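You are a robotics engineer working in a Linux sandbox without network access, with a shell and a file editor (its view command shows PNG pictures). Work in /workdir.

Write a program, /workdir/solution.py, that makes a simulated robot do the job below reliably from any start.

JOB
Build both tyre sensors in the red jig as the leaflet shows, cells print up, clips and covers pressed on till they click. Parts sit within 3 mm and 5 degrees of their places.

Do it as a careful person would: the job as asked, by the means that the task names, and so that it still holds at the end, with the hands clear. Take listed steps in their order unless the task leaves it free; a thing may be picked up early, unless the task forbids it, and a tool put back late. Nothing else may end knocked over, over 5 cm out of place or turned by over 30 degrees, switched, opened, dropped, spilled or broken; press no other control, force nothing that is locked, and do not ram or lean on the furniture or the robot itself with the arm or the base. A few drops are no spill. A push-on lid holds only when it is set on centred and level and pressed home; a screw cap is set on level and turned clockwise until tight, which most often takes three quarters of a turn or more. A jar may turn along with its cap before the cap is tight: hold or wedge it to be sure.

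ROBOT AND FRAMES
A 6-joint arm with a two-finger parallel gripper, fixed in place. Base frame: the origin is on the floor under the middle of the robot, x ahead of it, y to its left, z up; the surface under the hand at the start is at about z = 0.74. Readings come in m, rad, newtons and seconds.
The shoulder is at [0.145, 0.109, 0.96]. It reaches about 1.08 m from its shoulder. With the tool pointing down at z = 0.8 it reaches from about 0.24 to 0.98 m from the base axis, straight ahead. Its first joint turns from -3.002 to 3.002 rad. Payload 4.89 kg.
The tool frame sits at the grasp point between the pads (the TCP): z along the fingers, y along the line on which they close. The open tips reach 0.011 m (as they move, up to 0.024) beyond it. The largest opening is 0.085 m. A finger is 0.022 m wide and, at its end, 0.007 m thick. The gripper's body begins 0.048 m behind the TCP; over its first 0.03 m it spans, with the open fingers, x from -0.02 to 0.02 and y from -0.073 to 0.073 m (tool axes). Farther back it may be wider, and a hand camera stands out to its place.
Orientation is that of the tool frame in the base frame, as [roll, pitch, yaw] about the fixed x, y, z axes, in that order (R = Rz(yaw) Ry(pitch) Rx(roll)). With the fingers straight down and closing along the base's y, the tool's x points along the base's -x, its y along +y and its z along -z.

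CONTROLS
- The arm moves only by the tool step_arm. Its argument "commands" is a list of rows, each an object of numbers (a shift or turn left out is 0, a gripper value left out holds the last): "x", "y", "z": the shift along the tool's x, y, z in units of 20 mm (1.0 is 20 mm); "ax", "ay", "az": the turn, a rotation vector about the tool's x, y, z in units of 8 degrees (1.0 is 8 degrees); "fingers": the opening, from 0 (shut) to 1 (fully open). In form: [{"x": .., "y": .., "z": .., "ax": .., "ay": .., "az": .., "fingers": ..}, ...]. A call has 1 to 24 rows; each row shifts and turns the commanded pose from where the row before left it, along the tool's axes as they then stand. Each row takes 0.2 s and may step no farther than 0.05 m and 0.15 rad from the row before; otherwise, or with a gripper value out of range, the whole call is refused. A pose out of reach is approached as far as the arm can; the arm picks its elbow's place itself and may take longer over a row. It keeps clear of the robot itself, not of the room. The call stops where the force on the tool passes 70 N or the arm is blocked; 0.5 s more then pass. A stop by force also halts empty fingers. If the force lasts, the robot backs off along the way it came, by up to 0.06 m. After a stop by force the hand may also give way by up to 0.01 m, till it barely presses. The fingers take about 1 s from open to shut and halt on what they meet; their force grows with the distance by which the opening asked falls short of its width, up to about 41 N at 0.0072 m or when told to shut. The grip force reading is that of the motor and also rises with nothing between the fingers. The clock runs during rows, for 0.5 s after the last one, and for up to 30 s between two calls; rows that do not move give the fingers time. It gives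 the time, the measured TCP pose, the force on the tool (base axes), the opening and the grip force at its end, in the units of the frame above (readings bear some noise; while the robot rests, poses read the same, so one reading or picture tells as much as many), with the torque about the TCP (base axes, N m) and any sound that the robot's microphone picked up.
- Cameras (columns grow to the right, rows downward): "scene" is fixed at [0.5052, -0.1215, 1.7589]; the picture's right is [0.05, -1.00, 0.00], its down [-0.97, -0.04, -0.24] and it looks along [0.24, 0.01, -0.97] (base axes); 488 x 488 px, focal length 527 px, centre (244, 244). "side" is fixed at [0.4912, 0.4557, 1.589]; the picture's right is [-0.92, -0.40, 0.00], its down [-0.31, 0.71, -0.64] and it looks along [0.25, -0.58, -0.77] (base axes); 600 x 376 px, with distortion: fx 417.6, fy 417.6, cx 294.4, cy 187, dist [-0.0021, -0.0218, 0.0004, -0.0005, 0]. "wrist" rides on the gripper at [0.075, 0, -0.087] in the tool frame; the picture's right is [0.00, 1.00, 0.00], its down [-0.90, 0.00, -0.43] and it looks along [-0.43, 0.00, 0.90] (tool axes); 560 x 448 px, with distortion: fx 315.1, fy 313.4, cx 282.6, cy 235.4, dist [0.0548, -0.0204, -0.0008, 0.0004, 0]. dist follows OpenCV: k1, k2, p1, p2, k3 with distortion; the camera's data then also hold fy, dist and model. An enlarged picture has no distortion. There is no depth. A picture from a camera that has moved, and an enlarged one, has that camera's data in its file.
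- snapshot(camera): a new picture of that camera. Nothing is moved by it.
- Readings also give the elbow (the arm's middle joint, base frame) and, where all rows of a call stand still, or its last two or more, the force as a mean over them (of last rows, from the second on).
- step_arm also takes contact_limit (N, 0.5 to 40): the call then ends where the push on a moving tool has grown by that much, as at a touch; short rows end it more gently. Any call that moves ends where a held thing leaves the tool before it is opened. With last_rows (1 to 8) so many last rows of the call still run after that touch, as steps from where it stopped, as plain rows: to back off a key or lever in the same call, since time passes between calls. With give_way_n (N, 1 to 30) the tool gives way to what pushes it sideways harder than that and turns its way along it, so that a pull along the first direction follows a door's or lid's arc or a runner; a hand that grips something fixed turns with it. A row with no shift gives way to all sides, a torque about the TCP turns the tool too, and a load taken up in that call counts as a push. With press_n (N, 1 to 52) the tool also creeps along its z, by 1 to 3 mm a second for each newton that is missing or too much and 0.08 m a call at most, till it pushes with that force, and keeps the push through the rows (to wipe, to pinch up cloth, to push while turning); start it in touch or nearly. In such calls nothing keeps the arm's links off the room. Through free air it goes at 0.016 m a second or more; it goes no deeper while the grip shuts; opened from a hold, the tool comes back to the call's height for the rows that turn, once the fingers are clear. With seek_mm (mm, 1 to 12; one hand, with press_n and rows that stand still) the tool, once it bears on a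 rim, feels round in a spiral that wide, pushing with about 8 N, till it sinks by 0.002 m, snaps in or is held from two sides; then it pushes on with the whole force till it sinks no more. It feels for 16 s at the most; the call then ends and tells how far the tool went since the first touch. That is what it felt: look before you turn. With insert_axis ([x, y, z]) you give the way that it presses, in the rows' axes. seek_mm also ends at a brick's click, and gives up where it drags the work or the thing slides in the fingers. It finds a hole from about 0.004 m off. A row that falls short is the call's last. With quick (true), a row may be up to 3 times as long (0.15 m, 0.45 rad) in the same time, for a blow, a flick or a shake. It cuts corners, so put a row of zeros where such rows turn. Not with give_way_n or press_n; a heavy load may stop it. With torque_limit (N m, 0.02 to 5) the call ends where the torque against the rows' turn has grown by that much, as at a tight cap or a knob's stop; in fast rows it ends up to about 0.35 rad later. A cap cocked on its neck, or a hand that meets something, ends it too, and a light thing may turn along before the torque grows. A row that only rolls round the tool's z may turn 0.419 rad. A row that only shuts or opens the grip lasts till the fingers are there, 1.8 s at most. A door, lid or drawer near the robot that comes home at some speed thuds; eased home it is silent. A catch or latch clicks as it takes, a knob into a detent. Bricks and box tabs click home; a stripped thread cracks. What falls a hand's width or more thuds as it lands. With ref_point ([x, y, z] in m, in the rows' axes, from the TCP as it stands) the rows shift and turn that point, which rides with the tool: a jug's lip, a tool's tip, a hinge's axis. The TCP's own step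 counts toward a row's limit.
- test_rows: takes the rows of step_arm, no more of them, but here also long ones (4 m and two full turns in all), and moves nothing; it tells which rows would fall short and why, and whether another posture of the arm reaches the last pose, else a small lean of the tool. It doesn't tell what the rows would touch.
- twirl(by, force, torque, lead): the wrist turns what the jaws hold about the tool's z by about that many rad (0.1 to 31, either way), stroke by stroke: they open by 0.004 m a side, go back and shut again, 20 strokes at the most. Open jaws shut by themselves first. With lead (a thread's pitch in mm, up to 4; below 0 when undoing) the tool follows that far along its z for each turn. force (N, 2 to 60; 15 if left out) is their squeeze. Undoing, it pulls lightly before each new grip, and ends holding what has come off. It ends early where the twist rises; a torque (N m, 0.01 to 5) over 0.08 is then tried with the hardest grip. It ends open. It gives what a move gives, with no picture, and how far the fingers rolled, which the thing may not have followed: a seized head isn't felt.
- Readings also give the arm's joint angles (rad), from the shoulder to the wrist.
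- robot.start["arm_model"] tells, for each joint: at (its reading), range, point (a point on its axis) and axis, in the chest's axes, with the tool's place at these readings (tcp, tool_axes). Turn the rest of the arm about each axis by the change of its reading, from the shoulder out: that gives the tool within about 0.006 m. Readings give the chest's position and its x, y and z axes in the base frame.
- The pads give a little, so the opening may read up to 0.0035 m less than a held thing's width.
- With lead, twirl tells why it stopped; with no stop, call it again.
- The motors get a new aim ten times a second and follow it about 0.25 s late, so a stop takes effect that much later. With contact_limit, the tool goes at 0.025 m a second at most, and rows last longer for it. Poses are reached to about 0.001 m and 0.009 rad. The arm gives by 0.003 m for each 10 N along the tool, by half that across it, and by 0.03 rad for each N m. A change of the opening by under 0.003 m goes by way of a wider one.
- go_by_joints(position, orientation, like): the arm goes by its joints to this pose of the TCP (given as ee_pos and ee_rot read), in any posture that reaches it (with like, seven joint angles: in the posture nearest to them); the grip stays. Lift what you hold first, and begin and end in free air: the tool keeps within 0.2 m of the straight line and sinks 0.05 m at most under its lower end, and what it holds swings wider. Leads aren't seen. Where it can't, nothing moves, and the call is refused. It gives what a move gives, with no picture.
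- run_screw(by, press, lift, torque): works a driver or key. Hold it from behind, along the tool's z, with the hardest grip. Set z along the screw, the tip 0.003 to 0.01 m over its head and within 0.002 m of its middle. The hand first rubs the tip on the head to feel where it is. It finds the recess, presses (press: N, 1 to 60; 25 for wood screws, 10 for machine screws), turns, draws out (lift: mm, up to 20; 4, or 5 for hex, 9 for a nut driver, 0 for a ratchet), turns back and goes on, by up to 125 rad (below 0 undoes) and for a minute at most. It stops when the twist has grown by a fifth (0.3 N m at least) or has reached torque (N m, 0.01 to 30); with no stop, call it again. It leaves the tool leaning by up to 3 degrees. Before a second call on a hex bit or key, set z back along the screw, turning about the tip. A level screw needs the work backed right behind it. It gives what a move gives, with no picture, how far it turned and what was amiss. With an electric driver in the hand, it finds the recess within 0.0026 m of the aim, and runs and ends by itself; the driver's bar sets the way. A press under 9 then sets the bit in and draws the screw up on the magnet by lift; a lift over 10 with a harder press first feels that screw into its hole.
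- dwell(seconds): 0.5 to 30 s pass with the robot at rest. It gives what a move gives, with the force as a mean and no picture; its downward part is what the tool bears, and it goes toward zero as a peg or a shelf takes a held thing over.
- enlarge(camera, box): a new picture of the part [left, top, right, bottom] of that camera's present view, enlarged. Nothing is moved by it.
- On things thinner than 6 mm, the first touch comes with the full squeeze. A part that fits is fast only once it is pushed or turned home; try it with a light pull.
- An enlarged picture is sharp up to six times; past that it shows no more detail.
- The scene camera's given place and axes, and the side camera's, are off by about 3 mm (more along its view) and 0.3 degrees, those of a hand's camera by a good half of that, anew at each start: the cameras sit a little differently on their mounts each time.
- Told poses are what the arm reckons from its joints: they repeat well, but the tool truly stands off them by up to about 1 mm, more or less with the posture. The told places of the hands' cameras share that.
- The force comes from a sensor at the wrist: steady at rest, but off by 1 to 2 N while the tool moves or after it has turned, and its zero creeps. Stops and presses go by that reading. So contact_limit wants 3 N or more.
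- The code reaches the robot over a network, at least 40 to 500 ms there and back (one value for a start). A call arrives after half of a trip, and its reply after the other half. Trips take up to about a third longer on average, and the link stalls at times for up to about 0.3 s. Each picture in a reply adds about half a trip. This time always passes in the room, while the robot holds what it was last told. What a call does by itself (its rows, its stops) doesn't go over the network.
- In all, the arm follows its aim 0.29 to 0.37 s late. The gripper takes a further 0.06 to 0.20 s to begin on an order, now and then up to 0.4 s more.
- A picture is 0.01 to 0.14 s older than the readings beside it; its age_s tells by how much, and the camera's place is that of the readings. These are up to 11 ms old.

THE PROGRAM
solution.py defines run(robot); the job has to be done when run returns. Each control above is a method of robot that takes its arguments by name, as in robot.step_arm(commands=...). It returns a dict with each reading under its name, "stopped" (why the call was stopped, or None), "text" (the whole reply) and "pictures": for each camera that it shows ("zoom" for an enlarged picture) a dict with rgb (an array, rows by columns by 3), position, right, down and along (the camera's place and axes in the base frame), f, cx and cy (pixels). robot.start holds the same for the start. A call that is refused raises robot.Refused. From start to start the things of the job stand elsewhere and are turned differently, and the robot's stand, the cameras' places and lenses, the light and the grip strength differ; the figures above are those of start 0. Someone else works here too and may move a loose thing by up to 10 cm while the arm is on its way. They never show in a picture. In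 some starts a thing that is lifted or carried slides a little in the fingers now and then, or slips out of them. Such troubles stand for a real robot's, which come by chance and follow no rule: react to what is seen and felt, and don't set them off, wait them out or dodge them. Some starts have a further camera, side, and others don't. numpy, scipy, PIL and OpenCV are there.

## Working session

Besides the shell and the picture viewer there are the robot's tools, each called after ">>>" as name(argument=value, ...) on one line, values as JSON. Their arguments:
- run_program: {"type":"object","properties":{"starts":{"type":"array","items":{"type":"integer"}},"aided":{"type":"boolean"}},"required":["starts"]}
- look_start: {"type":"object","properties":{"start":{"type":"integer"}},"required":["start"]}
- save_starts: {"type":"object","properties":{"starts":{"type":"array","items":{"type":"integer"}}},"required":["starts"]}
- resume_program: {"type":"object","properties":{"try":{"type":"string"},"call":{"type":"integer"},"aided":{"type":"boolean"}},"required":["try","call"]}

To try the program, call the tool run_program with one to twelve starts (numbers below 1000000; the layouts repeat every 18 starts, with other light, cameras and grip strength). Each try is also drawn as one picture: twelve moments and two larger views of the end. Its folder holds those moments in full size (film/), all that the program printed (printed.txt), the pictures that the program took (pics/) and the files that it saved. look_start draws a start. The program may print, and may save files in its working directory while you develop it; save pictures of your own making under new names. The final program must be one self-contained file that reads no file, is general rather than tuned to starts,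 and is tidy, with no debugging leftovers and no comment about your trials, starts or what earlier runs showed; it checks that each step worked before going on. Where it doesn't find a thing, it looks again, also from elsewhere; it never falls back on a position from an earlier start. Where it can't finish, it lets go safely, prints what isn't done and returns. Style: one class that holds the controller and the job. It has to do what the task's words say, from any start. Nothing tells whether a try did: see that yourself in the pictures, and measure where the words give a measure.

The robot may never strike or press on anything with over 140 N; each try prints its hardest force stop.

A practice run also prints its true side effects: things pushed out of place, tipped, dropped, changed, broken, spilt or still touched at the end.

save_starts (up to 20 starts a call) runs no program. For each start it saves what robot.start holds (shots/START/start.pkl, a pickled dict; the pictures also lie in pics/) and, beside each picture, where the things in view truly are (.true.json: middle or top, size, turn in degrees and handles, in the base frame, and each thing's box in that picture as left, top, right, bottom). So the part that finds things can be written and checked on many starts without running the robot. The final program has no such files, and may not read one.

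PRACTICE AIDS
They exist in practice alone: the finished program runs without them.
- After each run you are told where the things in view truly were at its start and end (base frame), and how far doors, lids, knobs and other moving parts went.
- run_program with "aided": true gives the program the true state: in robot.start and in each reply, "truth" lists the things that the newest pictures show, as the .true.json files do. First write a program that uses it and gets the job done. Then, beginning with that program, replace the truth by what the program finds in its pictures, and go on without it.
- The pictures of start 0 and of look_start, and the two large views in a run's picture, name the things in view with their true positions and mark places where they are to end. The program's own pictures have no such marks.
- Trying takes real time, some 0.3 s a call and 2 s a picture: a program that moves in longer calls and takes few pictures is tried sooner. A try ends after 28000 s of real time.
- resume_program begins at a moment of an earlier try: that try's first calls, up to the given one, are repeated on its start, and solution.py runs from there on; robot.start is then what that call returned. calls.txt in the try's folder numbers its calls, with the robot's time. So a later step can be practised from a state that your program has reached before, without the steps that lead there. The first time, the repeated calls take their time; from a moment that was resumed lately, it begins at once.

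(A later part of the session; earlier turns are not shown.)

```bash
cd /workdir && cat build.sh && wc -l main.py && sed -n 1,420p main.py
```

```text
#!/bin/bash
cd /workdir
if [ "$1" = clean ]; then cp main.py solution.py; else cat main.py dev/wrap.py $2 > solution.py; fi
python3 -c "import ast;ast.parse(open('solution.py').read())"
1654 main.py
"""Builds two tyre sensors in the red jig, in the order of the leaflet.

The fixed cameras find the things on the bench. The hand's camera measures each part before it is
gripped, in the fingers and in its place, by fitting the edges of a model of it to the picture.
Poses are 4 x 4 matrices in metres; the models are written in millimetres.
"""
from collections import Counter
from functools import lru_cache
from itertools import product
from types import SimpleNamespace as Record

import cv2
import numpy as np
from numpy.linalg import inv
from scipy.optimize import least_squares
from scipy.spatial.transform import Rotation

MM = 1e-3
DEG = np.pi / 180
EYE = np.eye(4)


# ---------------------------------------------------------------- poses

def frame(position=(0, 0, 0), rotation=np.eye(3)):
    pose = np.eye(4)
    pose[:3, :3], pose[:3, 3] = rotation, position
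    return pose


def turn(axes, degrees):
    return frame(rotation=Rotation.from_euler(axes, degrees, degrees=True).as_matrix())


def shift(x=0, y=0, z=0):
    return frame(np.array([x, y, z]) * MM)


def about(point, rotvec):
    """The turn by a rotation vector about a point."""
    return frame(point, Rotation.from_rotvec(rotvec).as_matrix()) @ frame(-point)


def apply(pose, points):
    return np.asarray(points) @ pose[:3, :3].T + pose[:3, 3]


def unit(vectors):
    return vectors / np.maximum(np.linalg.norm(vectors, axis=-1, keepdims=True), 1e-12)


def difference(a, b):
    """Shift and rotation vector that lead from pose a to pose b, in the axes of a."""
    step = inv(a) @ b
    return step[:3, 3], Rotation.from_matrix(step[:3, :3]).as_rotvec()


def level(pose):
    """The pose with its tilt taken out."""
    return frame(pose[:3, 3]) @ turn("z", np.arctan2(pose[1, 0], pose[0, 0]) / DEG)


def slant(up):
    """Degrees by which a direction is off the vertical, given its upward part."""
    return np.arccos(np.clip(up, -1, 1)) / DEG


def span(reach, step):
    count = int(round(reach / step))
    return np.arange(-count, count + 1) * step


def grid(xs, ys, zs=(0,)):
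    return np.array(list(product(xs, ys, zs)), float) * MM


# ---------------------------------------------------------------- shapes

def outline(points, z):
    return np.c_[np.array(points, float), np.full(len(points), z)] * MM


def ring(length, width, z, radius=0, x=0, y=0):
    """A rectangle with rounded corners."""
    points = []
    for quarter, (sx, sy) in enumerate(((1, 1), (-1, 1), (-1, -1), (1, -1))):
        for angle in (quarter + np.linspace(0, 1, 7 if radius else 1)) * np.pi / 2:
            points.append((x + sx * (length / 2 - radius) + radius * np.cos(angle),
                           y + sy * (width / 2 - radius) + radius * np.sin(angle)))
    return outline(points, z)


def circle(diameter, z, x=0, y=0, count=32):
    angles = np.arange(count) * 2 * np.pi / count
    return outline(np.c_[x + diameter / 2 * np.cos(angles), y + diameter / 2 * np.sin(angles)], z)


def loft(*rings, pose=EYE, hollow=False, spacing=1.0):
    """A convex solid through a stack of rings: its edges, the faces beside them and its planes."""
    def flat(*arrays):
        return np.concatenate([array.reshape(-1, 3) for array in arrays])

    corners = apply(pose, np.array(rings))
    onward = np.roll(corners, -1, 1)
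    sides = unit(np.cross(onward[:-1] - corners[:-1], corners[1:] - corners[:-1]))
    top = np.tile(pose[:3, 2], (1, corners.shape[1], 1))
    faces = np.concatenate([-top, sides, top])
    normals = flat(sides, top[0, 0], -top[0, 0])
    levels = (normals * flat(corners[:-1], corners[-1, 0], corners[0, 0])).sum(1)
    return Record(start=flat(corners, corners[:-1]), end=flat(onward, corners[1:]),
                  left=flat(faces[:-1], sides), right=flat(faces[1:], np.roll(sides, 1, 1)),
                  planes=np.c_[normals, levels], hollow=hollow, spacing=spacing)


def box(length, width, bottom, top, x=0, y=0, radius=0, **options):
    return loft(ring(length, width, bottom, radius, x, y), ring(length, width, top, radius, x, y), **options)


def mark(line):
    """A closed line that shows on an upward face."""
    up = np.tile([0.0, 0.0, 1.0], (len(line), 1))
    return Record(start=line, end=np.roll(line, -1, 0), left=up, right=0 * up, planes=None, spacing=1.0)


def shape(*pieces, fineness=1.0):
    """Points along the edges of some pieces, with their solids."""
    start, end, left, right = (np.concatenate([getattr(piece, name) for piece in pieces])
                               for name in ("start", "end", "left", "right"))
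    spacing = np.concatenate([np.full(len(piece.start), piece.spacing) for piece in pieces]) * MM / fineness
    counts = np.maximum(1, np.round(np.linalg.norm(end - start, axis=1) / spacing)).astype(int)
    edge = np.repeat(np.arange(len(start)), counts)
    along = np.concatenate([(np.arange(count) + 0.5) / count for count in counts])[:, None]
    solids = [piece for piece in pieces if piece.planes is not None]
    low, high = start.min(0), start.max(0)
    return Record(points=start[edge] + along * (end - start)[edge], tangents=unit(end - start)[edge],
                  left=left[edge], right=right[edge], solids=[piece.planes for piece in solids],
                  screens=[piece.planes for piece in solids if not piece.hollow], corners=start,
                  low=low, high=high, middle=(low + high) / 2, radius=np.linalg.norm(high - low) / 2)


def moved(solids, pose):
    return [np.c_[planes[:, :3] @ pose[:3, :3].T, planes[:, 3] + planes[:, :3] @ pose[:3, :3].T @ pose[:3, 3]]
            for planes in solids]


def combined(members):
    """One shape out of several (shape, pose) pairs."""
    def turned(name):
        return np.concatenate([getattr(form, name) @ pose[:3, :3].T for form, pose in members])

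    return Record(points=np.concatenate([apply(pose, form.points) for form, pose in members]),
                  tangents=turned("tangents"), left=turned("left"), right=turned("right"),
                  screens=[planes for form, pose in members for planes in moved(form.screens, pose)],
                  middle=apply(members[-1][1], members[-1][0].middle))


def hidden(points, eye, solids, grow):
    """Which points lie behind one of the solids, seen from the eye."""
    result = np.zeros(len(points), bool)
    for planes in solids:
        here = points @ planes[:, :3].T - planes[:, 3] - grow
        there = planes[:, :3] @ eye - planes[:, 3] - grow
        cut = here / np.where(here == there, 1, here - there)
        enters = np.where(here > 0, np.where(there > 0, 2, cut), 0).max(1)
        leaves = np.where((here <= 0) & (there > 0), cut, 1).min(1)
        result |= enters < leaves
    return result


def gap(first, first_pose, second, second_pose, enough=5 * MM):
    """The room between two shapes, up to `enough`; below zero where they overlap."""
    for a, b, pose in ((first, second, inv(second_pose) @ first_pose), (second, first, inv(first_pose) @ second_pose)):
        points = apply(pose, a.points)
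        points = points[((points > b.low - enough) & (points < b.high + enough)).all(1)]
        for planes in b.solids if len(points) else ():
            enough = min(enough, (points @ planes[:, :3].T - planes[:, 3]).max(1).min())
        if enough < 0:
            break
    return enough


# ---------------------------------------------------------------- the hand

FULL_OPENING = 85.0
DOWN = turn("y", 180)


def tip(opening):
    """How far the finger tips stand beyond the TCP at an opening (both in mm)."""
    return np.sqrt(57.15 ** 2 - (opening / 2 - 5.6) ** 2) - 32.5


@lru_cache(maxsize=None)
def hand(opening):
    """Fingers, gripper, camera and wrist in the tool frame, at an opening in mm."""
    end, inner = tip(opening), opening / 2
    pieces = [box(44, 146, -80, -45, spacing=12), loft(circle(95, -290, count=12), circle(95, -80, count=12), spacing=20),
              box(50, 50, -125, -72, x=75, spacing=10)]
    for side in (1, -1):
        pieces += [box(22, 7.2, end - 38, end, y=side * (inner + 3.6), spacing=1.5),
                   loft(ring(15, 14, end - 38, y=side * (inner + 14)), ring(14.4, 4.8, end - 5.3, y=side * (inner + 9.4)), spacing=2.5),
                   loft(ring(36, 70, -45, y=side * 38), ring(28, 22, end - 36, y=side * (inner + 11)), spacing=6)]
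    return shape(*pieces)


# ---------------------------------------------------------------- the things on the bench

def site(width, xs, zs, pose=EYE, offsets=(0, 4, -4, 7.5, -7.5), cost=0.0):
    """Two parallel faces of a part, `width` apart along the y of `pose`, on which the pads can close."""
    cells = (np.arange(12) + 0.5) / 12
    patch = grid(xs[0] + cells * (xs[1] - xs[0]), [0], zs[0] + cells * (zs[1] - zs[0]))
    return Record(width=width, patch=patch, area=(xs[1] - xs[0]) * (zs[1] - zs[0]), pose=pose, offsets=offsets, cost=cost)


def tilts(axis, *angles):
    return [turn(axis, angle) for angle in angles]


def grounded(form, rotations):
    """Poses of a shape, turned in some ways, with its middle over the origin and its lowest point at zero."""
    return [frame([*-apply(rotation, form.middle)[:2], -apply(rotation, form.corners)[:, 2].min()]) @ rotation
            for rotation in rotations]


def kind(form, tone, lying=(EYE,), **more):
    """A kind of thing; `lying` gives the ways in which it can rest, the usual one first."""
    return Record(shape=form, tone=tone, rests=grounded(form, lying), **more)


def part(form, tone, lying, tipping, sites, seat, twins=(EYE,), drop=0.0, lead=3.0, clicks=False, watch=(0, 0, 0)):
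    """A part of the sensor.

    tipping: tilts from which it tips into its usual rest; seat: its pose in the shell; twins: turns that
    leave it as it is; drop: mm it may be let go above its seat; lead: mm above its seat at which it first
    meets something; clicks: whether it snaps in; watch: towards the side of it that the hand's camera
    sees best, longer the more that matters.
    """
    return kind(form, tone, lying, tipping=grounded(form, tipping), sites=sites, seat=seat, twins=twins, drop=drop,
                lead=lead, clicks=clicks, watch=np.array(watch))


def locator(nest, heading, offset, inner, length):
    rings = [ring(length, depth, z, x=offset, y=inner + 6.15 - depth / 2) for depth, z in ((6.15, 0), (6.15, 1.8), (4.65, 4))]
    return loft(*rings, pose=nest @ turn("z", heading), spacing=2)


JIG_HEIGHT = 12.0
NESTS = (shift(-56, 0, JIG_HEIGHT), shift(56, 0, JIG_HEIGHT))
LOCATORS = ((90, 0, 38.4, 14.1), (-90, 0, 38.4, 14.1), (180, 0, 17.4, 14.1), (0, 11.5, 17.4, 6.15), (0, -11.5, 17.4, 6.15))
BOARD_OUTLINE = ((14.95, -7), (14.95, 7), (9.5, 12.25), (-14.95, 12.25), (-14.95, -12.25), (9.5, -12.25))
ACROSS = turn("z", 90)

KINDS = {
    "jig": kind(shape(box(241.4, 92.6, 0, JIG_HEIGHT - 0.3, y=5, spacing=10),
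                      *(locator(nest, *place) for nest in NESTS for place in LOCATORS)), "red"),
    "stand": kind(shape(box(150, 84, 0, 12, spacing=3),
                        *(loft(circle(16, 12, x, y, 12), circle(16, 20, x, y, 12), spacing=8)
                          for x in (-52, -4) for y in (-21, 21)),
                        mark(ring(4, 9.5, 12, x=54, y=21)), mark(ring(4, 9.5, 12, x=54, y=-21))), "wood"),
    "leaflet": kind(shape(loft(ring(150, 424, 0, x=75), ring(3, 424, 265, x=148.5), spacing=8)), "white"),
    "shell": part(
        shape(box(76.05, 34.05, 0, 5.05, radius=13, spacing=1.5), box(72.1, 30.1, 5.05, 8, radius=11, hollow=True, spacing=1.5),
              mark(ring(68.25, 26.3, 8, 9.15)), mark(circle(15.9, 5.1, -21)), mark(ring(3.9, 9.5, 5.05, x=-4)),
              mark(ring(12.9, 4.4, 7.7, x=-5.05, y=10.85)), mark(ring(12.9, 4.4, 7.7, x=-5.05, y=-10.85)),
              box(14.5, 8.7, 0.3, 11.8, y=23.35),
              loft(circle(8.3, 3, count=16), circle(8.3, 37.2, count=16), pose=shift(0, 27.2, 7.6) @ turn("x", -71.1), spacing=2)),
        "grey", tilts("x", 0, 168.5), tilts("x", -55, -30, 30, 55),
        [site(15, (-4.5, 4.5), (1, 12), shift(y=23.5) @ ACROSS, offsets=(0, 3, -3, 6, -6)),
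         site(34, (8, 25), (0, 5), offsets=(4, -4, 10.5, -10.5), cost=1.5),
         site(34, (-25, -8), (0, 5), offsets=(4, -4, 10.5, -10.5), cost=1.5),
         site(76, (-4, 4), (0, 5), ACROSS, cost=1.5)],
        seat=EYE, drop=0.5, lead=4.0, watch=(0, -3, 0)),
    "board": part(
        shape(loft(outline(BOARD_OUTLINE, 0), outline(BOARD_OUTLINE, 1.57)), box(13.77, 13.74, 1.57, 8.55, x=-1),
              mark(ring(4.08, 4.15, 1.57, x=-12.4, y=6)), mark(ring(4.08, 4.15, 1.57, x=-12.4, y=-6)),
              mark(circle(2.5, 8.55, 2, 3, 12)), fineness=1.3),
        "green", tilts("x", 0, 180, 95, -95) + tilts("y", 95, -95), tilts("x", -60, -35, 35, 60) + tilts("y", -62, -35, 35, 62),
        [site(14, (-8, 6), (1.6, 8.5)), site(14, (-7, 7), (3, 8.5), shift(-1) @ ACROSS, cost=1.0),
         site(24.6, (-15, 9), (0, 1.6), cost=3.0)],
        seat=shift(17.3, 0, 5), drop=0.5),
    "cell": part(
        shape(loft(circle(22.6, 0), circle(24.5, 0.8), circle(24.5, 4.5), circle(23.85, 5)), fineness=2),
        "grey", tilts("y", 0, 90), tilts("x", -68, -40, 40, 68), [site(24.5, (-1, 1), (0, 4.6), offsets=(0, 7, -7))],
        seat=shift(-21, 0, 5), twins=tilts("z", *range(0, 360, 30)), drop=2.6),
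    "clip": part(
        shape(box(6.96, 15.85, 0, 7.93), box(15.42, 5.95, 5.06, 5.72, x=-11.21),
              loft(ring(2.2, 7.8, -3.9), ring(3.45, 9.05, -3.1), ring(3.45, 9.05, 0)), fineness=2),
        "orange", tilts("y", -25, 90, 180) + tilts("x", 90, -90), tilts("y", -75, -50, -10),
        [site(16, (-3.5, 3.5), (0, 8)), site(7, (-8, 8), (0, 8), ACROSS, cost=3.0)],
        seat=shift(-4, 0, 5), lead=4.0, clicks=True, watch=(-0.5, 0, 0)),
    "cover": part(
        shape(box(75.7, 33.8, 0, 10.95, radius=12.8)),
        "black", tilts("x", 0, 90, -90), tilts("x", -50, -25, 25, 50),
        [site(76, (-4, 4), (0, 11), ACROSS), site(34, (-25, 25), (0, 11), offsets=(0, 20.5, -20.5), cost=2.5)],
        seat=shift(0, 0, 5), lead=3.5, clicks=True, watch=(0, -0.5, 0)),
}
PARTS = ("shell", "board", "cell", "clip", "cover")
STEPS = [("shell", 0), ("shell", 1)] + [(name, nest) for nest in (0, 1) for name in ("board", "cell", "clip", "cover")]

# Bounds on log(R/G), log(B/G) and log(G), taken against the bench mat nearby.
TONES = {
    "mat": ((-0.1, -0.1, -0.7), (0.1, 0.1, 0.5)),
    "red": ((0.8, -0.22, -1.4), (1.6, 0.2, 0)),
    "wood": ((0.33, -0.42, -0.6), (0.7, -0.1, 0.5)),
    "white": ((0.15, 0.02, 0.25), (0.4, 0.3, 2)),
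    "grey": ((0.16, 0.04, -0.5), (0.4, 0.3, 1.2)),
    "black": ((0.1, 0, -3), (0.45, 0.35, -0.55)),
    "green": ((-2, -1, -2), (-0.16, -0.1, 0.2)),
    "orange": ((0.72, -2.5, -1.6), (2.5, -0.33, 0.7)),
}
# Height (mm), and least and greatest area (mm²), of the patch of its tone that shows a part.
BLOB_SIZES = {"clip": (7, 25, 500), "board": (20, 25, 1300), "cover": (9, 600, 4500), "shell": (6, 1000, 5000),
              "cell": (22, 200, 800)}


def middle_of(thing):
    return apply(thing.pose, KINDS[thing.name].shape.middle)


def askew(name, pose):
    """Degrees by which a pose is tilted from the usual rest."""
    return slant(pose[2, :3] @ KINDS[name].rests[0][2, :3])


@lru_cache(maxsize=None)
def grips(name):
    """All ways to hold a part: tool poses in its frame, with the cost of a small or one-sided hold."""
    found = []
    for face in KINDS[name].sites:
        centre = face.patch.mean(0)
        for lean, offset, depth in product([-5, 5, *range(-169, 183, 13)], face.offsets, (1.4, 1.8, 2.6, 3, 3.6, 4.4, 5.5, 7, 9)):
            leaning = frame(centre) @ turn("y", lean)
            x, _, z = apply(inv(leaning), face.patch).T / MM
            between = np.abs(x - offset) < 11
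            if not between.any():
                continue
            top = z[between].max() + 0.3
            area = face.area * (between & (z > top - depth)).mean()
            if area < 2 or top - depth < z.min() - 2.5 or (depth < 2 and 5 < abs(lean) < 175):
                continue
            cost = face.cost - 1.5 * np.log(area) + 0.06 * abs(offset) + 6 * (depth < 2 or area < 4)
            for side in (0, 180):
                pose = face.pose @ leaning @ shift(offset, 0, top - depth) @ turn("z", side) @ DOWN @ shift(z=-tip(face.width))
                found.append(Record(pose=pose, width=face.width, cost=cost))
    return found


NO_FIT = Record(pose=None, quality=0.0, found=0.0, share=0.0)


class SensorBuilder:
    """The controller and the job. A step that does not go as planned raises RuntimeError, and is begun anew."""

    BENCH_GUESS = 0.74
    TRAVEL_HEIGHT = 52 * MM
    MAX_LEAN = 66.0
    SQUEEZE = 12.0
    IN_SIGHT = 0.6
    POOR_FIT, FAIR_FIT, GOOD_FIT, SURE_FIT, CLEAR_FIT = 0.38, 0.56, 0.68, 0.74, 0.84
    TRIES = 12

    def __init__(self, robot):
        self.robot = robot
        self.setbacks = (RuntimeError, robot.Refused, ArithmeticError, LookupError, StopIteration, ValueError, cv2.error)
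        start = robot.start
        self.catches = 0
        self.read(start)
        self.fingers = FULL_OPENING
        self.read_arm_model(start)
        self.fixed_cameras = [name for name in ("scene", "side") if name in start["pictures"]]
        self.corrections = {name: EYE for name in start["pictures"]}
        self.cameras = {name: self.view_of(name, picture) for name, picture in start["pictures"].items()}
        self.mat_tones = {name: self.mat_tone(view) for name, view in self.cameras.items()}
        self.mount = inv(self.tool) @ self.cameras["wrist"].pose
        self.bench = self.BENCH_GUESS
        self.bench_outline = None
        self.things = []
        self.jig = None
        self.held = None
        self.built = {}
        self.hints = []
        self.examined = []
        self.empty_places = []
        self.failed_grasps = []
        self.calibrated = False

    # ------------------------------------------------------------ the arm's geometry

    def read_arm_model(self, start):
        model = start["arm_model"]
        chest = frame(start["chest position"], np.array(start["chest axes"]).T)
        self.real_joints = np.linalg.norm(model["axis"], axis=1) > 0.5
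        self.arm = Record(
            axes=unit(np.array(model["axis"])[self.real_joints] @ chest[:3, :3].T),
            points=apply(chest, np.array(model["point"])[self.real_joints]),
            at=np.array(model["at"])[self.real_joints], range=np.array(model["range"])[self.real_joints],
            tool=chest @ frame(model["tcp"], np.array(model["tool_axes"]).T))

    def forward(self, joints):
        """Tool poses, joint axes and joint places for rows of joint angles."""
        pose = np.tile(EYE, (len(joints), 1, 1))
        axes, places = [], []
        for axis, point, angle in zip(self.arm.axes, self.arm.points, (joints - self.arm.at).T):
            axes.append(pose[:, :3, :3] @ axis)
            places.append(pose[:, :3, :3] @ point + pose[:, :3, 3])
            step = np.tile(EYE, (len(joints), 1, 1))
            step[:, :3, :3] = Rotation.from_rotvec(angle[:, None] * axis).as_matrix()
            step[:, :3, 3] = point - step[:, :3, :3] @ point
            pose = pose @ step
        return pose @ self.arm.tool, np.stack(axes, 1), np.stack(places, 1)

    def solve(self, poses, margin=0.25):
        """Joint angles for tool poses in the arm's usual posture, and which of them it reaches."""
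        poses = np.array(poses)
        base = self.arm.points[0]

        def heading(vectors):
            return np.arctan2(vectors[..., 1], vectors[..., 0])

        swing = heading(poses[:, :3, 3] - base) - heading(self.arm.tool[:3, 3] - base)
```

```bash
cd /workdir && sed -n 420,830p main.py
```

```text
        swing = heading(poses[:, :3, 3] - base) - heading(self.arm.tool[:3, 3] - base)
        joints = np.tile(self.arm.at, (len(poses), 1))
        joints[:, 0] += swing
        joints[:, 5] += swing - heading(poses[:, :3, 1]) + heading(self.arm.tool[:3, 1])
        for _ in range(24):
            tool, axes, places = self.forward(joints)
            rotation = Rotation.from_matrix(poses[:, :3, :3] @ tool[:, :3, :3].transpose(0, 2, 1)).as_rotvec()
            error = np.c_[poses[:, :3, 3] - tool[:, :3, 3], rotation]
            slopes = np.concatenate([np.cross(axes, tool[:, None, :3, 3] - places), axes], 2)
            step = np.linalg.solve(slopes @ slopes.transpose(0, 2, 1) + 1e-4 * np.eye(6), slopes @ error[..., None])[..., 0]
            joints += step / np.maximum(1, np.abs(step).max(1, keepdims=True) / 0.35)
            joints[:, 2] = np.maximum(joints[:, 2], 0.1)
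        joints[:, 5] = (joints[:, 5] + np.pi) % (2 * np.pi) - np.pi
        inside = ((joints > self.arm.range[:, 0] + 0.08) & (joints < self.arm.range[:, 1] - 0.08)).all(1)
        return joints, inside & (joints[:, 2] > margin) & (np.abs(error).max(1) < 1e-3)

    # ------------------------------------------------------------ moving

    def read(self, reply):
        self.reply = reply
        self.tool = frame(reply["ee_pos"], Rotation.from_euler("xyz", reply["ee_rot"]).as_matrix())
        self.opening = reply["opening"] / MM
        self.listen(reply)

    def listen(self, reply):
        """Counts the catches that hold: one takes with a snap, and lets go with a pop."""
        heard = " ".join(line for line in reply["text"].splitlines() if line.startswith("heard"))
        self.catches += ("snap" in heard or "click" in heard) - ("pop" in heard)

    def send(self, rows, **options):
        """Runs up to 24 rows; tells whether the call was stopped. Notices a part that is gone."""
        self.read(self.robot.step_arm(commands=rows, **options))
        stopped = bool(self.reply["stopped"])
        if self.held and self.opening < self.held.width - 4.5:
            thing = self.held.thing
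            thing.pose, self.held = self.tool @ self.held.pose, None
            self.lose(thing)
            raise RuntimeError(f"the {thing.name} left the fingers")
        return stopped

    def follow(self, poses, step=40 * MM, rest=0, **options):
        """Moves through tool poses in straight lines; tells whether the arm was stopped on the way."""
        rows, last = [], self.tool
        for pose in poses:
            way, rotvec = difference(last, pose)
            count = int(max(1, np.ceil(np.linalg.norm(way) / step - 1e-6), np.ceil(np.linalg.norm(rotvec) / 0.14)))
            for index in range(count):
                stride = Rotation.from_rotvec(rotvec * index / count).inv().apply(way / count)
                values = np.r_[stride / 0.02, rotvec / count / (8 * DEG)]
                rows.append(dict(zip(("x", "y", "z", "ax", "ay", "az"), map(float, values))))
            last = pose
        rows += [{"z": 0.0}] * rest
        return any(self.send(rows[first:first + 24], **options) for first in range(0, len(rows), 24))

    def go(self, *poses, step=40 * MM):
        """Moves in free air."""
        if self.follow(poses, step, rest=1):
            raise RuntimeError(f"the arm was stopped: {self.reply['stopped']}")

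    def settle(self, goal, point):
        """Brings a point that rides with the tool as near to its goal as the arm's smallest steps allow."""
        for enough in (0.38, 0.45, 0.5, 0.55):
            if np.linalg.norm(difference(self.tool, goal)[1]) > 0.6 * DEG:
                self.go(shift(z=2) @ goal, goal)
            error = apply(goal, point) - apply(self.tool, point)
            if np.abs(error[:2]).max() < enough * MM:
                break
            self.go(shift(z=2) @ frame(error) @ self.tool, frame(error) @ self.tool)

    def sink(self, height, force=4.0):
        """Moves gently straight down to a height; tells whether the tool met something first."""
        return self.follow([frame([0, 0, height - self.tool[2, 3]]) @ self.tool], 2.5 * MM, contact_limit=force)

    def downward(self):
        return [float(value) for value in -self.tool[2, :3]]

    def press(self, force, **options):
        """Pushes straight down with a force and eases off again."""
        self.send([{"z": 0.0}] * 10, press_n=force, insert_axis=self.downward(), **options)
        self.send([{"z": 0.0}] * 8, press_n=1.5, insert_axis=self.downward())

    def set_fingers(self, opening):
        opening = float(np.clip(opening, 0, FULL_OPENING))
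        if opening != self.fingers:
            self.fingers = opening
            self.send([{"fingers": opening / FULL_OPENING}, {"z": 0.0}])

    def moving_shapes(self):
        """The hand and what it holds, in the tool frame."""
        shapes = [(hand(round(self.held.width if self.held else self.fingers, 1)), EYE)]
        if self.held:
            shapes.append((KINDS[self.held.thing.name].shape, self.held.pose))
        return shapes

    def raised(self, pose):
        """The pose, lifted until hand and part pass over everything that lies on the bench."""
        lowest = min(apply(pose @ place, form.corners)[:, 2].min() for form, place in self.moving_shapes())
        return frame([0, 0, max(0.0, self.bench + self.TRAVEL_HEIGHT - lowest)]) @ pose

    def room(self, form, pose, things, enough=5 * MM):
        """The room between a shape and some things."""
        for thing in things:
            enough = gap(form, pose, KINDS[thing.name].shape, thing.pose, enough)
            if enough < 0:
                break
        return enough

    def route(self, start, goal):
        """Poses from start to goal that are in reach, keep the wrist in its range and clear the leaflet."""
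        ends, _ = self.solve([start, goal])
        tall = self.named("leaflet")
        a, b = start[:3, 3], goal[:3, 3]
        inward = unit(np.r_[(self.arm.points[0] - (a + b) / 2)[:2], 0])
        spin = np.linalg.norm(difference(start, goal)[1]) if abs(ends[1, 5] - ends[0, 5]) < 2 else abs(ends[1, 5] - ends[0, 5])
        for detour in (0, 0.05, 0.1, 0.16, 0.24):
            count = int(max((np.linalg.norm(b - a) + 2 * detour) / 0.035, spin / 0.125)) + 1
            share = np.arange(1, count + 1)[:, None] / count
            poses = self.forward(ends[0] + share * (ends[1] - ends[0]))[0]
            poses[:, :3, 3] = a + share * (b - a) + detour * np.sin(np.pi * share) * inward
            poses = [self.raised(pose) for pose in poses[:-1]] + [goal]
            clear = all(self.room(form, pose @ place, tall, 0.02) > 0.008
                        for pose in poses[:-1] for form, place in self.moving_shapes())
            if clear and self.solve(poses, margin=0.15)[1].all():
                return poses
        raise RuntimeError("no free way")

    def rise(self):
        high = self.raised(self.tool)
        if high[2, 3] > self.tool[2, 3] + MM:
            self.follow([shift(z=5) @ self.tool, high] if high[2, 3] > self.tool[2, 3] + 8 * MM else [high], step=15 * MM)

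    def travel(self, goal):
        """Goes up, and over to the travelling height above a pose."""
        self.rise()
        self.go(*self.route(self.tool, self.raised(goal)))

    # ------------------------------------------------------------ pictures

    def view_of(self, camera, picture):
        axes = np.array([picture["right"], picture["down"], picture["along"]], float).T
        told = frame(picture["position"], Rotation.from_matrix(axes).as_matrix())
        rgb = np.asarray(picture["rgb"])
        return Record(camera=camera, rgb=rgb, told=told, pose=told @ self.corrections[camera], f=float(picture["f"]),
                      centre=np.array([picture["cx"], picture["cy"]], float), size=np.array(rgb.shape[1::-1]),
                      soft=cv2.GaussianBlur(np.sqrt(rgb.astype(np.float32) / 255), (0, 0), 0.9), edges=None, masks=None, screens=[])

    @staticmethod
    def project(view, points):
        local = apply(inv(view.pose), points)
        return view.centre + view.f * local[..., :2] / np.maximum(local[..., 2:], 1e-3)

    @staticmethod
    def on_level(view, pixels, z):
        """Where the rays through some pixels meet a level plane."""
        pixels = np.asarray(pixels, float)
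        rays = np.concatenate([(pixels - view.centre) / view.f, np.ones_like(pixels[..., :1])], -1) @ view.pose[:3, :3].T
        return view.pose[:3, 3] + rays * (z - view.pose[2, 3]) / np.minimum(rays[..., 2:], -0.05)

    def camera_now(self, camera):
        """The whole view of a camera, placed as it now stands."""
        whole = self.cameras[camera]
        whole.pose = (self.tool @ self.mount if camera == "wrist" else whole.told) @ self.corrections[camera]
        return whole

    def look(self, camera, points=None, margin=0.0):
        """An enlarged picture of some points with a margin round them, or of the whole view."""
        whole = self.camera_now(camera)
        middle, half = whole.size / 2, whole.size / 2
        if points is not None:
            pixels = self.project(whole, points)
            extra = margin * whole.f / np.linalg.norm(np.mean(points, 0) - whole.pose[:3, 3])
            low, high = pixels.min(0) - extra, pixels.max(0) + extra
            half = whole.size / 2 * np.clip(((high - low) / whole.size).max(), 1 / 6, 1)
            middle = np.clip((low + high) / 2, half, whole.size - half)
        corners = [int(round(value)) for value in np.r_[middle - half, middle + half]]
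        reply = self.robot.enlarge(camera=camera, box=corners)
        self.listen(reply)
        view = self.view_of(camera, reply["pictures"]["zoom"])
        if camera == "wrist":
            self.tool = view.told @ inv(self.mount)
        view.screens = moved(hand(round(self.opening + 0.5 * bool(self.held))).solids[3:], self.tool)
        return view

    def screens(self, view, subject, *ignored):
        """The solids that may hide a point from a view."""
        solids = list(view.screens)
        for thing in self.things:
            form = KINDS[thing.name].shape
            pose = self.tool @ self.held.pose if self.held and thing is self.held.thing else thing.pose
            near = np.linalg.norm(apply(pose, form.middle) - subject) < form.radius + 0.07
            if near and thing.name in PARTS and not any(thing is other for other in ignored):
                solids += moved(form.screens, pose)
        return solids

    # ------------------------------------------------------------ fitting shapes to pictures

    def seen_edges(self, view, form, pose, screens, most=None):
        """The edge points of a shape that a view should show, their pixels, the normals there and their share."""
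        eye = apply(inv(pose), view.pose[:3, 3])
        rays = unit(eye - form.points)
        left, right = (rays * form.left).sum(1), (rays * form.right).sum(1)
        sharp = (form.left * form.right).sum(1) < 0.9
        index = np.flatnonzero((np.maximum(left, right) > 0.02) & (sharp | (left * right < 0)))
        if most and len(index) > most:
            index = index[np.linspace(0, len(index) - 1, most).astype(int)]
        index = index[~hidden(form.points[index], eye, form.screens, -0.05 * MM)]
        points = apply(pose, form.points[index])
        pixels = self.project(view, points)
        shown = ((pixels > 4) & (pixels < view.size - 5)).all(1) & ~hidden(points, view.pose[:3, 3], screens, 0.4 * MM)
        along = unit(self.project(view, points + 0.1 * MM * form.tangents[index] @ pose[:3, :3].T) - pixels)
        return points[shown], pixels[shown], (along[:, ::-1] * [-1, 1])[shown], shown.sum() / max(1, len(shown))

    @staticmethod
    def edge_maps(view):
        """The thin edges of a picture, by strength, sorted into eight directions."""
        if view.edges is None:
            soft = cv2.GaussianBlur(view.soft, (0, 0), 0.8)
            dx, dy = (cv2.Sobel(soft, cv2.CV_32F, *order) / 8 for order in ((1, 0), (0, 1)))
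            xx, yy, xy = (dx * dx).sum(2), (dy * dy).sum(2), (dx * dy).sum(2)
            strength = np.sqrt((xx + yy + np.hypot(xx - yy, 2 * xy)) / 2)
            angle = np.arctan2(2 * xy, xx - yy) / 2
            v, u = np.indices(strength.shape, np.float32)
            ahead, behind = (cv2.remap(strength, u + way * np.cos(angle), v + way * np.sin(angle), cv2.INTER_LINEAR)
                             for way in (1.0, -1.0))
            view.grain = max(float(np.percentile(strength, 40)), 1e-3)
            thin = (strength >= np.maximum(ahead, behind)) * np.clip((strength / view.grain - 2) / 4, 0, 1)
            view.edges = [(thin * np.clip(1 + (np.cos(2 * angle - k * np.pi / 4) - 0.9) / 0.25, 0, 1)).astype(np.float32)
                          for k in range(8)]
        return view.edges

    def search(self, view, form, starts, offsets, tolerance, screens, keep=4):
        """Tries each start pose at each offset; gives the best poses whose edges lie on those of the picture."""
        reach = tolerance * view.f / np.linalg.norm(starts[0][:3, 3] - view.pose[:3, 3])
        spread = cv2.getStructuringElement(cv2.MORPH_ELLIPSE, (2 * max(1, round(reach * 0.8)) + 1,) * 2)
        maps = np.array([cv2.GaussianBlur(cv2.dilate(edges, spread), (0, 0), max(0.7, reach * 0.5))
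                         for edges in self.edge_maps(view)])
        results = []
        for start in starts:
            points, _, normals, share = self.seen_edges(view, form, start, screens, most=220)
            if len(points) < 15:
                continue
            direction = np.round(np.arctan2(normals[:, 1], normals[:, 0]) / (np.pi / 8)).astype(int) % 8
            pixels = np.clip(self.project(view, points + offsets[:, None]) + 0.5, 0, view.size - 1).astype(int)
            scores = maps[direction, pixels[..., 1], pixels[..., 0]].mean(1) * min(1, share / self.IN_SIGHT)
            for _ in range(keep if len(starts) < keep else 1):
                peak = offsets[scores.argmax()]
                results.append((scores.max(), frame(peak) @ start))
                scores[np.linalg.norm(offsets - peak, axis=1) < 6 * tolerance] = 0
        best = []
        for _, pose in sorted(results, key=lambda result: -result[0]):
            if all(np.abs(apply(pose, form.points[::20]) - apply(other, form.points[::20])).max() > 4 * tolerance
                   for other in best):
                best.append(pose)
                if len(best) == keep:
                    break
        return best

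    def measure_edges(self, view, form, pose, screens, reach):
        """For each edge point: how far off the picture's edge is (m), how clear it is, and which way; or None."""
        points, pixels, normals, share = self.seen_edges(view, form, pose, screens)
        if len(points) < 10:
            return None
        self.edge_maps(view)
        local = apply(inv(view.pose), points)
        pixel = local[:, 2] / view.f
        width = max(reach / np.median(pixel), 2.5)
        steps = span(np.ceil(width) + 1.5, 0.5)
        profile = 0
        for aside in span(3, 1.5):
            spots = (pixels + aside * normals[:, ::-1] * [-1, 1])[:, None] + steps[:, None] * normals[:, None]
            profile = profile + cv2.remap(view.soft, spots.astype(np.float32), None, cv2.INTER_LINEAR,
                                          borderMode=cv2.BORDER_REPLICATE) / 5
        slope = np.linalg.norm(profile[:, 2:] - profile[:, :-2], axis=2)
        before, here, after = slope[:, :-2], slope[:, 1:-1], slope[:, 2:]
        clarity = np.clip((here / view.grain - 2) / 4, 0, 1) * ((here > after) & (here >= before))
        best = (clarity * here ** 0.3 * np.exp(-0.5 * (steps[2:-2] / width) ** 2 * 2)).argmax(1)
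        before, here, after, clarity = (values[np.arange(len(best)), best] for values in (before, here, after, clarity))
        offset = steps[2:-2][best] + np.clip(0.25 * (before - after) / np.minimum(before - 2 * here + after, -1e-9), -0.5, 0.5)
        across = np.c_[normals, -(normals * local[:, :2]).sum(1) / local[:, 2]] @ view.pose[:3, :3].T
        return Record(points=points, offset=offset * pixel, clarity=clarity, across=across, pixel=np.median(pixel), share=share)

    @staticmethod
    def weigh(edges, reach):
        """Neighbouring edge points err alike, so all of them count as only thirty measurements."""
        noise = max(0.2 * MM, 1.2 * edges.pixel)
        return edges.clarity / (1 + (edges.offset / max(0.4 * reach, edges.pixel)) ** 2) / noise ** 2 * 30 / len(edges.offset)

    def refine(self, view, form, pose, slack, screens, axes=EYE, prior=None):
        """Fits a pose to the edges of a picture; gives it with the share and the count of its edge points that were found.

        slack: how far it may be off the prior pose along and about the given axes (mm, degrees).
        """
        prior = pose if prior is None else prior
        stiffness = 1 / (np.array(slack) * np.repeat([MM, DEG], 3)) ** 2
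        rotation = axes[:3, :3]
        for reach in np.array([1.0, 0.7, 0.5, 0.35, 0.25, 0.2, 0.2]) * MM:
            centre = apply(pose, form.middle)
            edges = self.measure_edges(view, form, pose, screens, reach)
            if edges is None:
                return Record(pose=pose, quality=0.0, found=0.0, share=0.0)
            slopes = np.c_[edges.across @ rotation, np.cross(edges.points - centre, edges.across) @ rotation]
            strayed = np.r_[(centre - apply(prior, form.middle)) @ rotation,
                            Rotation.from_matrix(pose[:3, :3] @ prior[:3, :3].T).as_rotvec() @ rotation]
            weighted = slopes.T * self.weigh(edges, reach)
            step = np.linalg.solve(weighted @ slopes + np.diag(stiffness), weighted @ edges.offset - stiffness * strayed)
            pose = frame(rotation @ step[:3]) @ about(centre, rotation @ step[3:]) @ pose
        found = np.minimum(1, 2 * edges.clarity) * (np.abs(edges.offset) < max(0.25 * MM, edges.pixel))
        return Record(pose=pose, quality=float(found.mean()), found=float(found.sum()), share=edges.share)

    def fit_near(self, view, form, pose, reach, spin, slack, screens):
        """Fits a thing that stands within `reach` mm and `spin` degrees of a pose."""
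        for step in (1.5, 0.5) if reach > 4 else (0.5,):
            centre = apply(pose, form.middle)
            angle = step * MM / np.linalg.norm(form.points - form.middle, axis=1).max() / DEG
            starts = [about(centre, [0, 0, value * DEG]) @ pose for value in span(spin, angle)]
            offsets = grid(span(reach, step), span(reach, step))
            pose = (self.search(view, form, starts, offsets, 0.7 * step * MM, screens, keep=1) or [pose])[0]
            reach, spin = 1.5 * step, min(spin, 1.5 * angle)
        return self.refine(view, form, pose, slack, screens)

    def support(self, point):
        """The height on which a thing at this place would rest."""
        heights = np.linspace(0, 30, 61) * MM
        column = np.c_[np.tile(point[:2], (len(heights), 1)), self.bench + heights]
        filled = np.zeros(len(heights), bool)
        for thing in self.named("jig", "stand") + list(self.built.values()):
            local = apply(inv(thing.pose), column)
            for planes in KINDS[thing.name].shape.screens:
                filled |= (local @ planes[:, :3].T <= planes[:, 3] + 0.35 * MM).all(1)
        return self.bench + heights[filled].max(initial=0)

    def sighted(self, view, point, rise):
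        """Where the line of sight through a point first comes within `rise` of something to rest on."""
        spots = self.on_level(view, self.project(view, point), self.bench + rise + np.arange(30, -1, -1)[:, None] * MM)
        spot = next(spot for spot in spots if self.support(spot) > spot[2] - rise - 0.9 * MM)
        return self.on_level(view, self.project(view, point), self.support(spot) + rise)

    def identify(self, view, name, point, reach, ignored=None):
        """Finds how a thing lies, given its place within `reach` mm."""
        what = KINDS[name]
        form = what.shape
        screens = self.screens(view, point, ignored)
        height = self.support(point) if name in PARTS else self.bench
        step = float(np.clip(form.radius / MM / 16, 1.0, 3.0))
        angle = step * 1.3 * MM / form.radius / DEG
        offsets = grid(span(reach, step), span(reach, step))
        others = [thing for thing in self.things if thing is not ignored]
        closely = name in PARTS and view.camera == "wrist"
        fits, seeds = [], []
        for rest in what.rests:
            usual = rest is what.rests[0]
            round_one, on_edge = name == "cell" and usual, name == "cell" and not usual
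            starts = [frame([*point[:2], height]) @ turn("z", heading) @ rest
                      for heading in ([0] if round_one else np.arange(0, 360, angle))]
            found = []
            for pose in self.search(view, form, starts, offsets, 0.8 * step * MM, screens, keep=6 if round_one else 3):
                if name in PARTS:
                    middle = apply(pose, form.middle)
                    pose = frame(self.sighted(view, middle, middle[2] - height) - middle) @ pose
                fit = self.fit_near(view, form, pose, min(4, 1.2 * step), 0 if round_one else angle,
                                    (5, 5, 0.5, 0.5, 0.5, 5), screens)
                found.append(self.discounted(fit, 0 if usual else 0.2 if on_edge else 0.03))
            fits += found
            seeds += sorted(found, key=self.merit, reverse=True)[:3 if usual else 0 if on_edge else 1]
            if usual and any(fit.quality > self.SURE_FIT for fit in found):
                break
        if closely and max(fits, key=self.merit, default=NO_FIT).quality < self.CLEAR_FIT:
            fits += [self.fit_askew(view, form, fit.pose, screens, others) for fit in seeds]
        return max((fit for fit in fits if fit is not NO_FIT and (not closely or self.could_rest(form, fit.pose, others))),
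                   key=self.merit, default=NO_FIT)

    def could_rest(self, form, pose, others):
        """Whether a part at a pose would neither float nor lie deep inside something."""
        gaps = [gap(form, pose, KINDS[other.name].shape, other.pose) for other in others]
        return -0.18 * form.radius < min([apply(pose, form.corners)[:, 2].min() - self.bench] + gaps) < 4 * MM

    def discounted(self, fit, doubt):
        """Lowers the quality of a fit by a doubt, and where only a small piece of the thing is in sight."""
        fit.quality = (fit.quality - doubt) * min(1, fit.share / self.IN_SIGHT)
        return fit

    @staticmethod
    def merit(fit):
        """Of two fits that are about as good, the one that explains more edges is the better."""
        return fit.quality * fit.found ** 0.25

    def fit_askew(self, view, form, pose, screens, others):
        """Fits a part that may lie tilted or on top of something, given a level pose that looks like it."""
        best = NO_FIT
        for tilt, spin, rises, step in ((36, 12, (-8, 0, 8), 12), (8, 4, (-3, 0, 3), 4), (4, 2, (-1.5, 0, 1.5), 2)):
            centre = apply(pose, form.middle)
            ray = (view.pose[:3, 3] - centre) / (view.pose[2, 3] - centre[2])
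            starts = [frame(ray * rise * MM) @ about(centre, np.array(angles) * DEG) @ pose
                      for rise in rises for angles in product(span(tilt, step), span(tilt, step), span(spin, step))]
            starts = [start for start in starts if apply(start, form.corners)[:, 2].min() > self.bench - 5 * MM]
            offsets = grid(span(step / 3, step / 12), span(step / 3, step / 12))
            for found in self.search(view, form, starts, offsets, step / 10 * MM, screens) if starts else ():
                fit = self.refine(view, form, found, (5, 5, 5, 10, 10, 10), screens)
                if self.could_rest(form, fit.pose, others):
                    best = max(best, self.discounted(fit, 0.06), key=self.merit)
            if best.quality < self.POOR_FIT / 2:
                break
            pose = best.pose
        return best if best.quality > self.GOOD_FIT else NO_FIT

    def brightness(self, view, pose, xs, ys, z):
        """Grey values at a grid of points on a part."""
        pixels = self.project(view, apply(pose, grid(xs, ys, [z]))).astype(np.float32)
        return cv2.remap(view.soft, pixels[None], None, cv2.INTER_LINEAR)[0].mean(1) ** 2

    def read_print(self, view, name, pose):
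```

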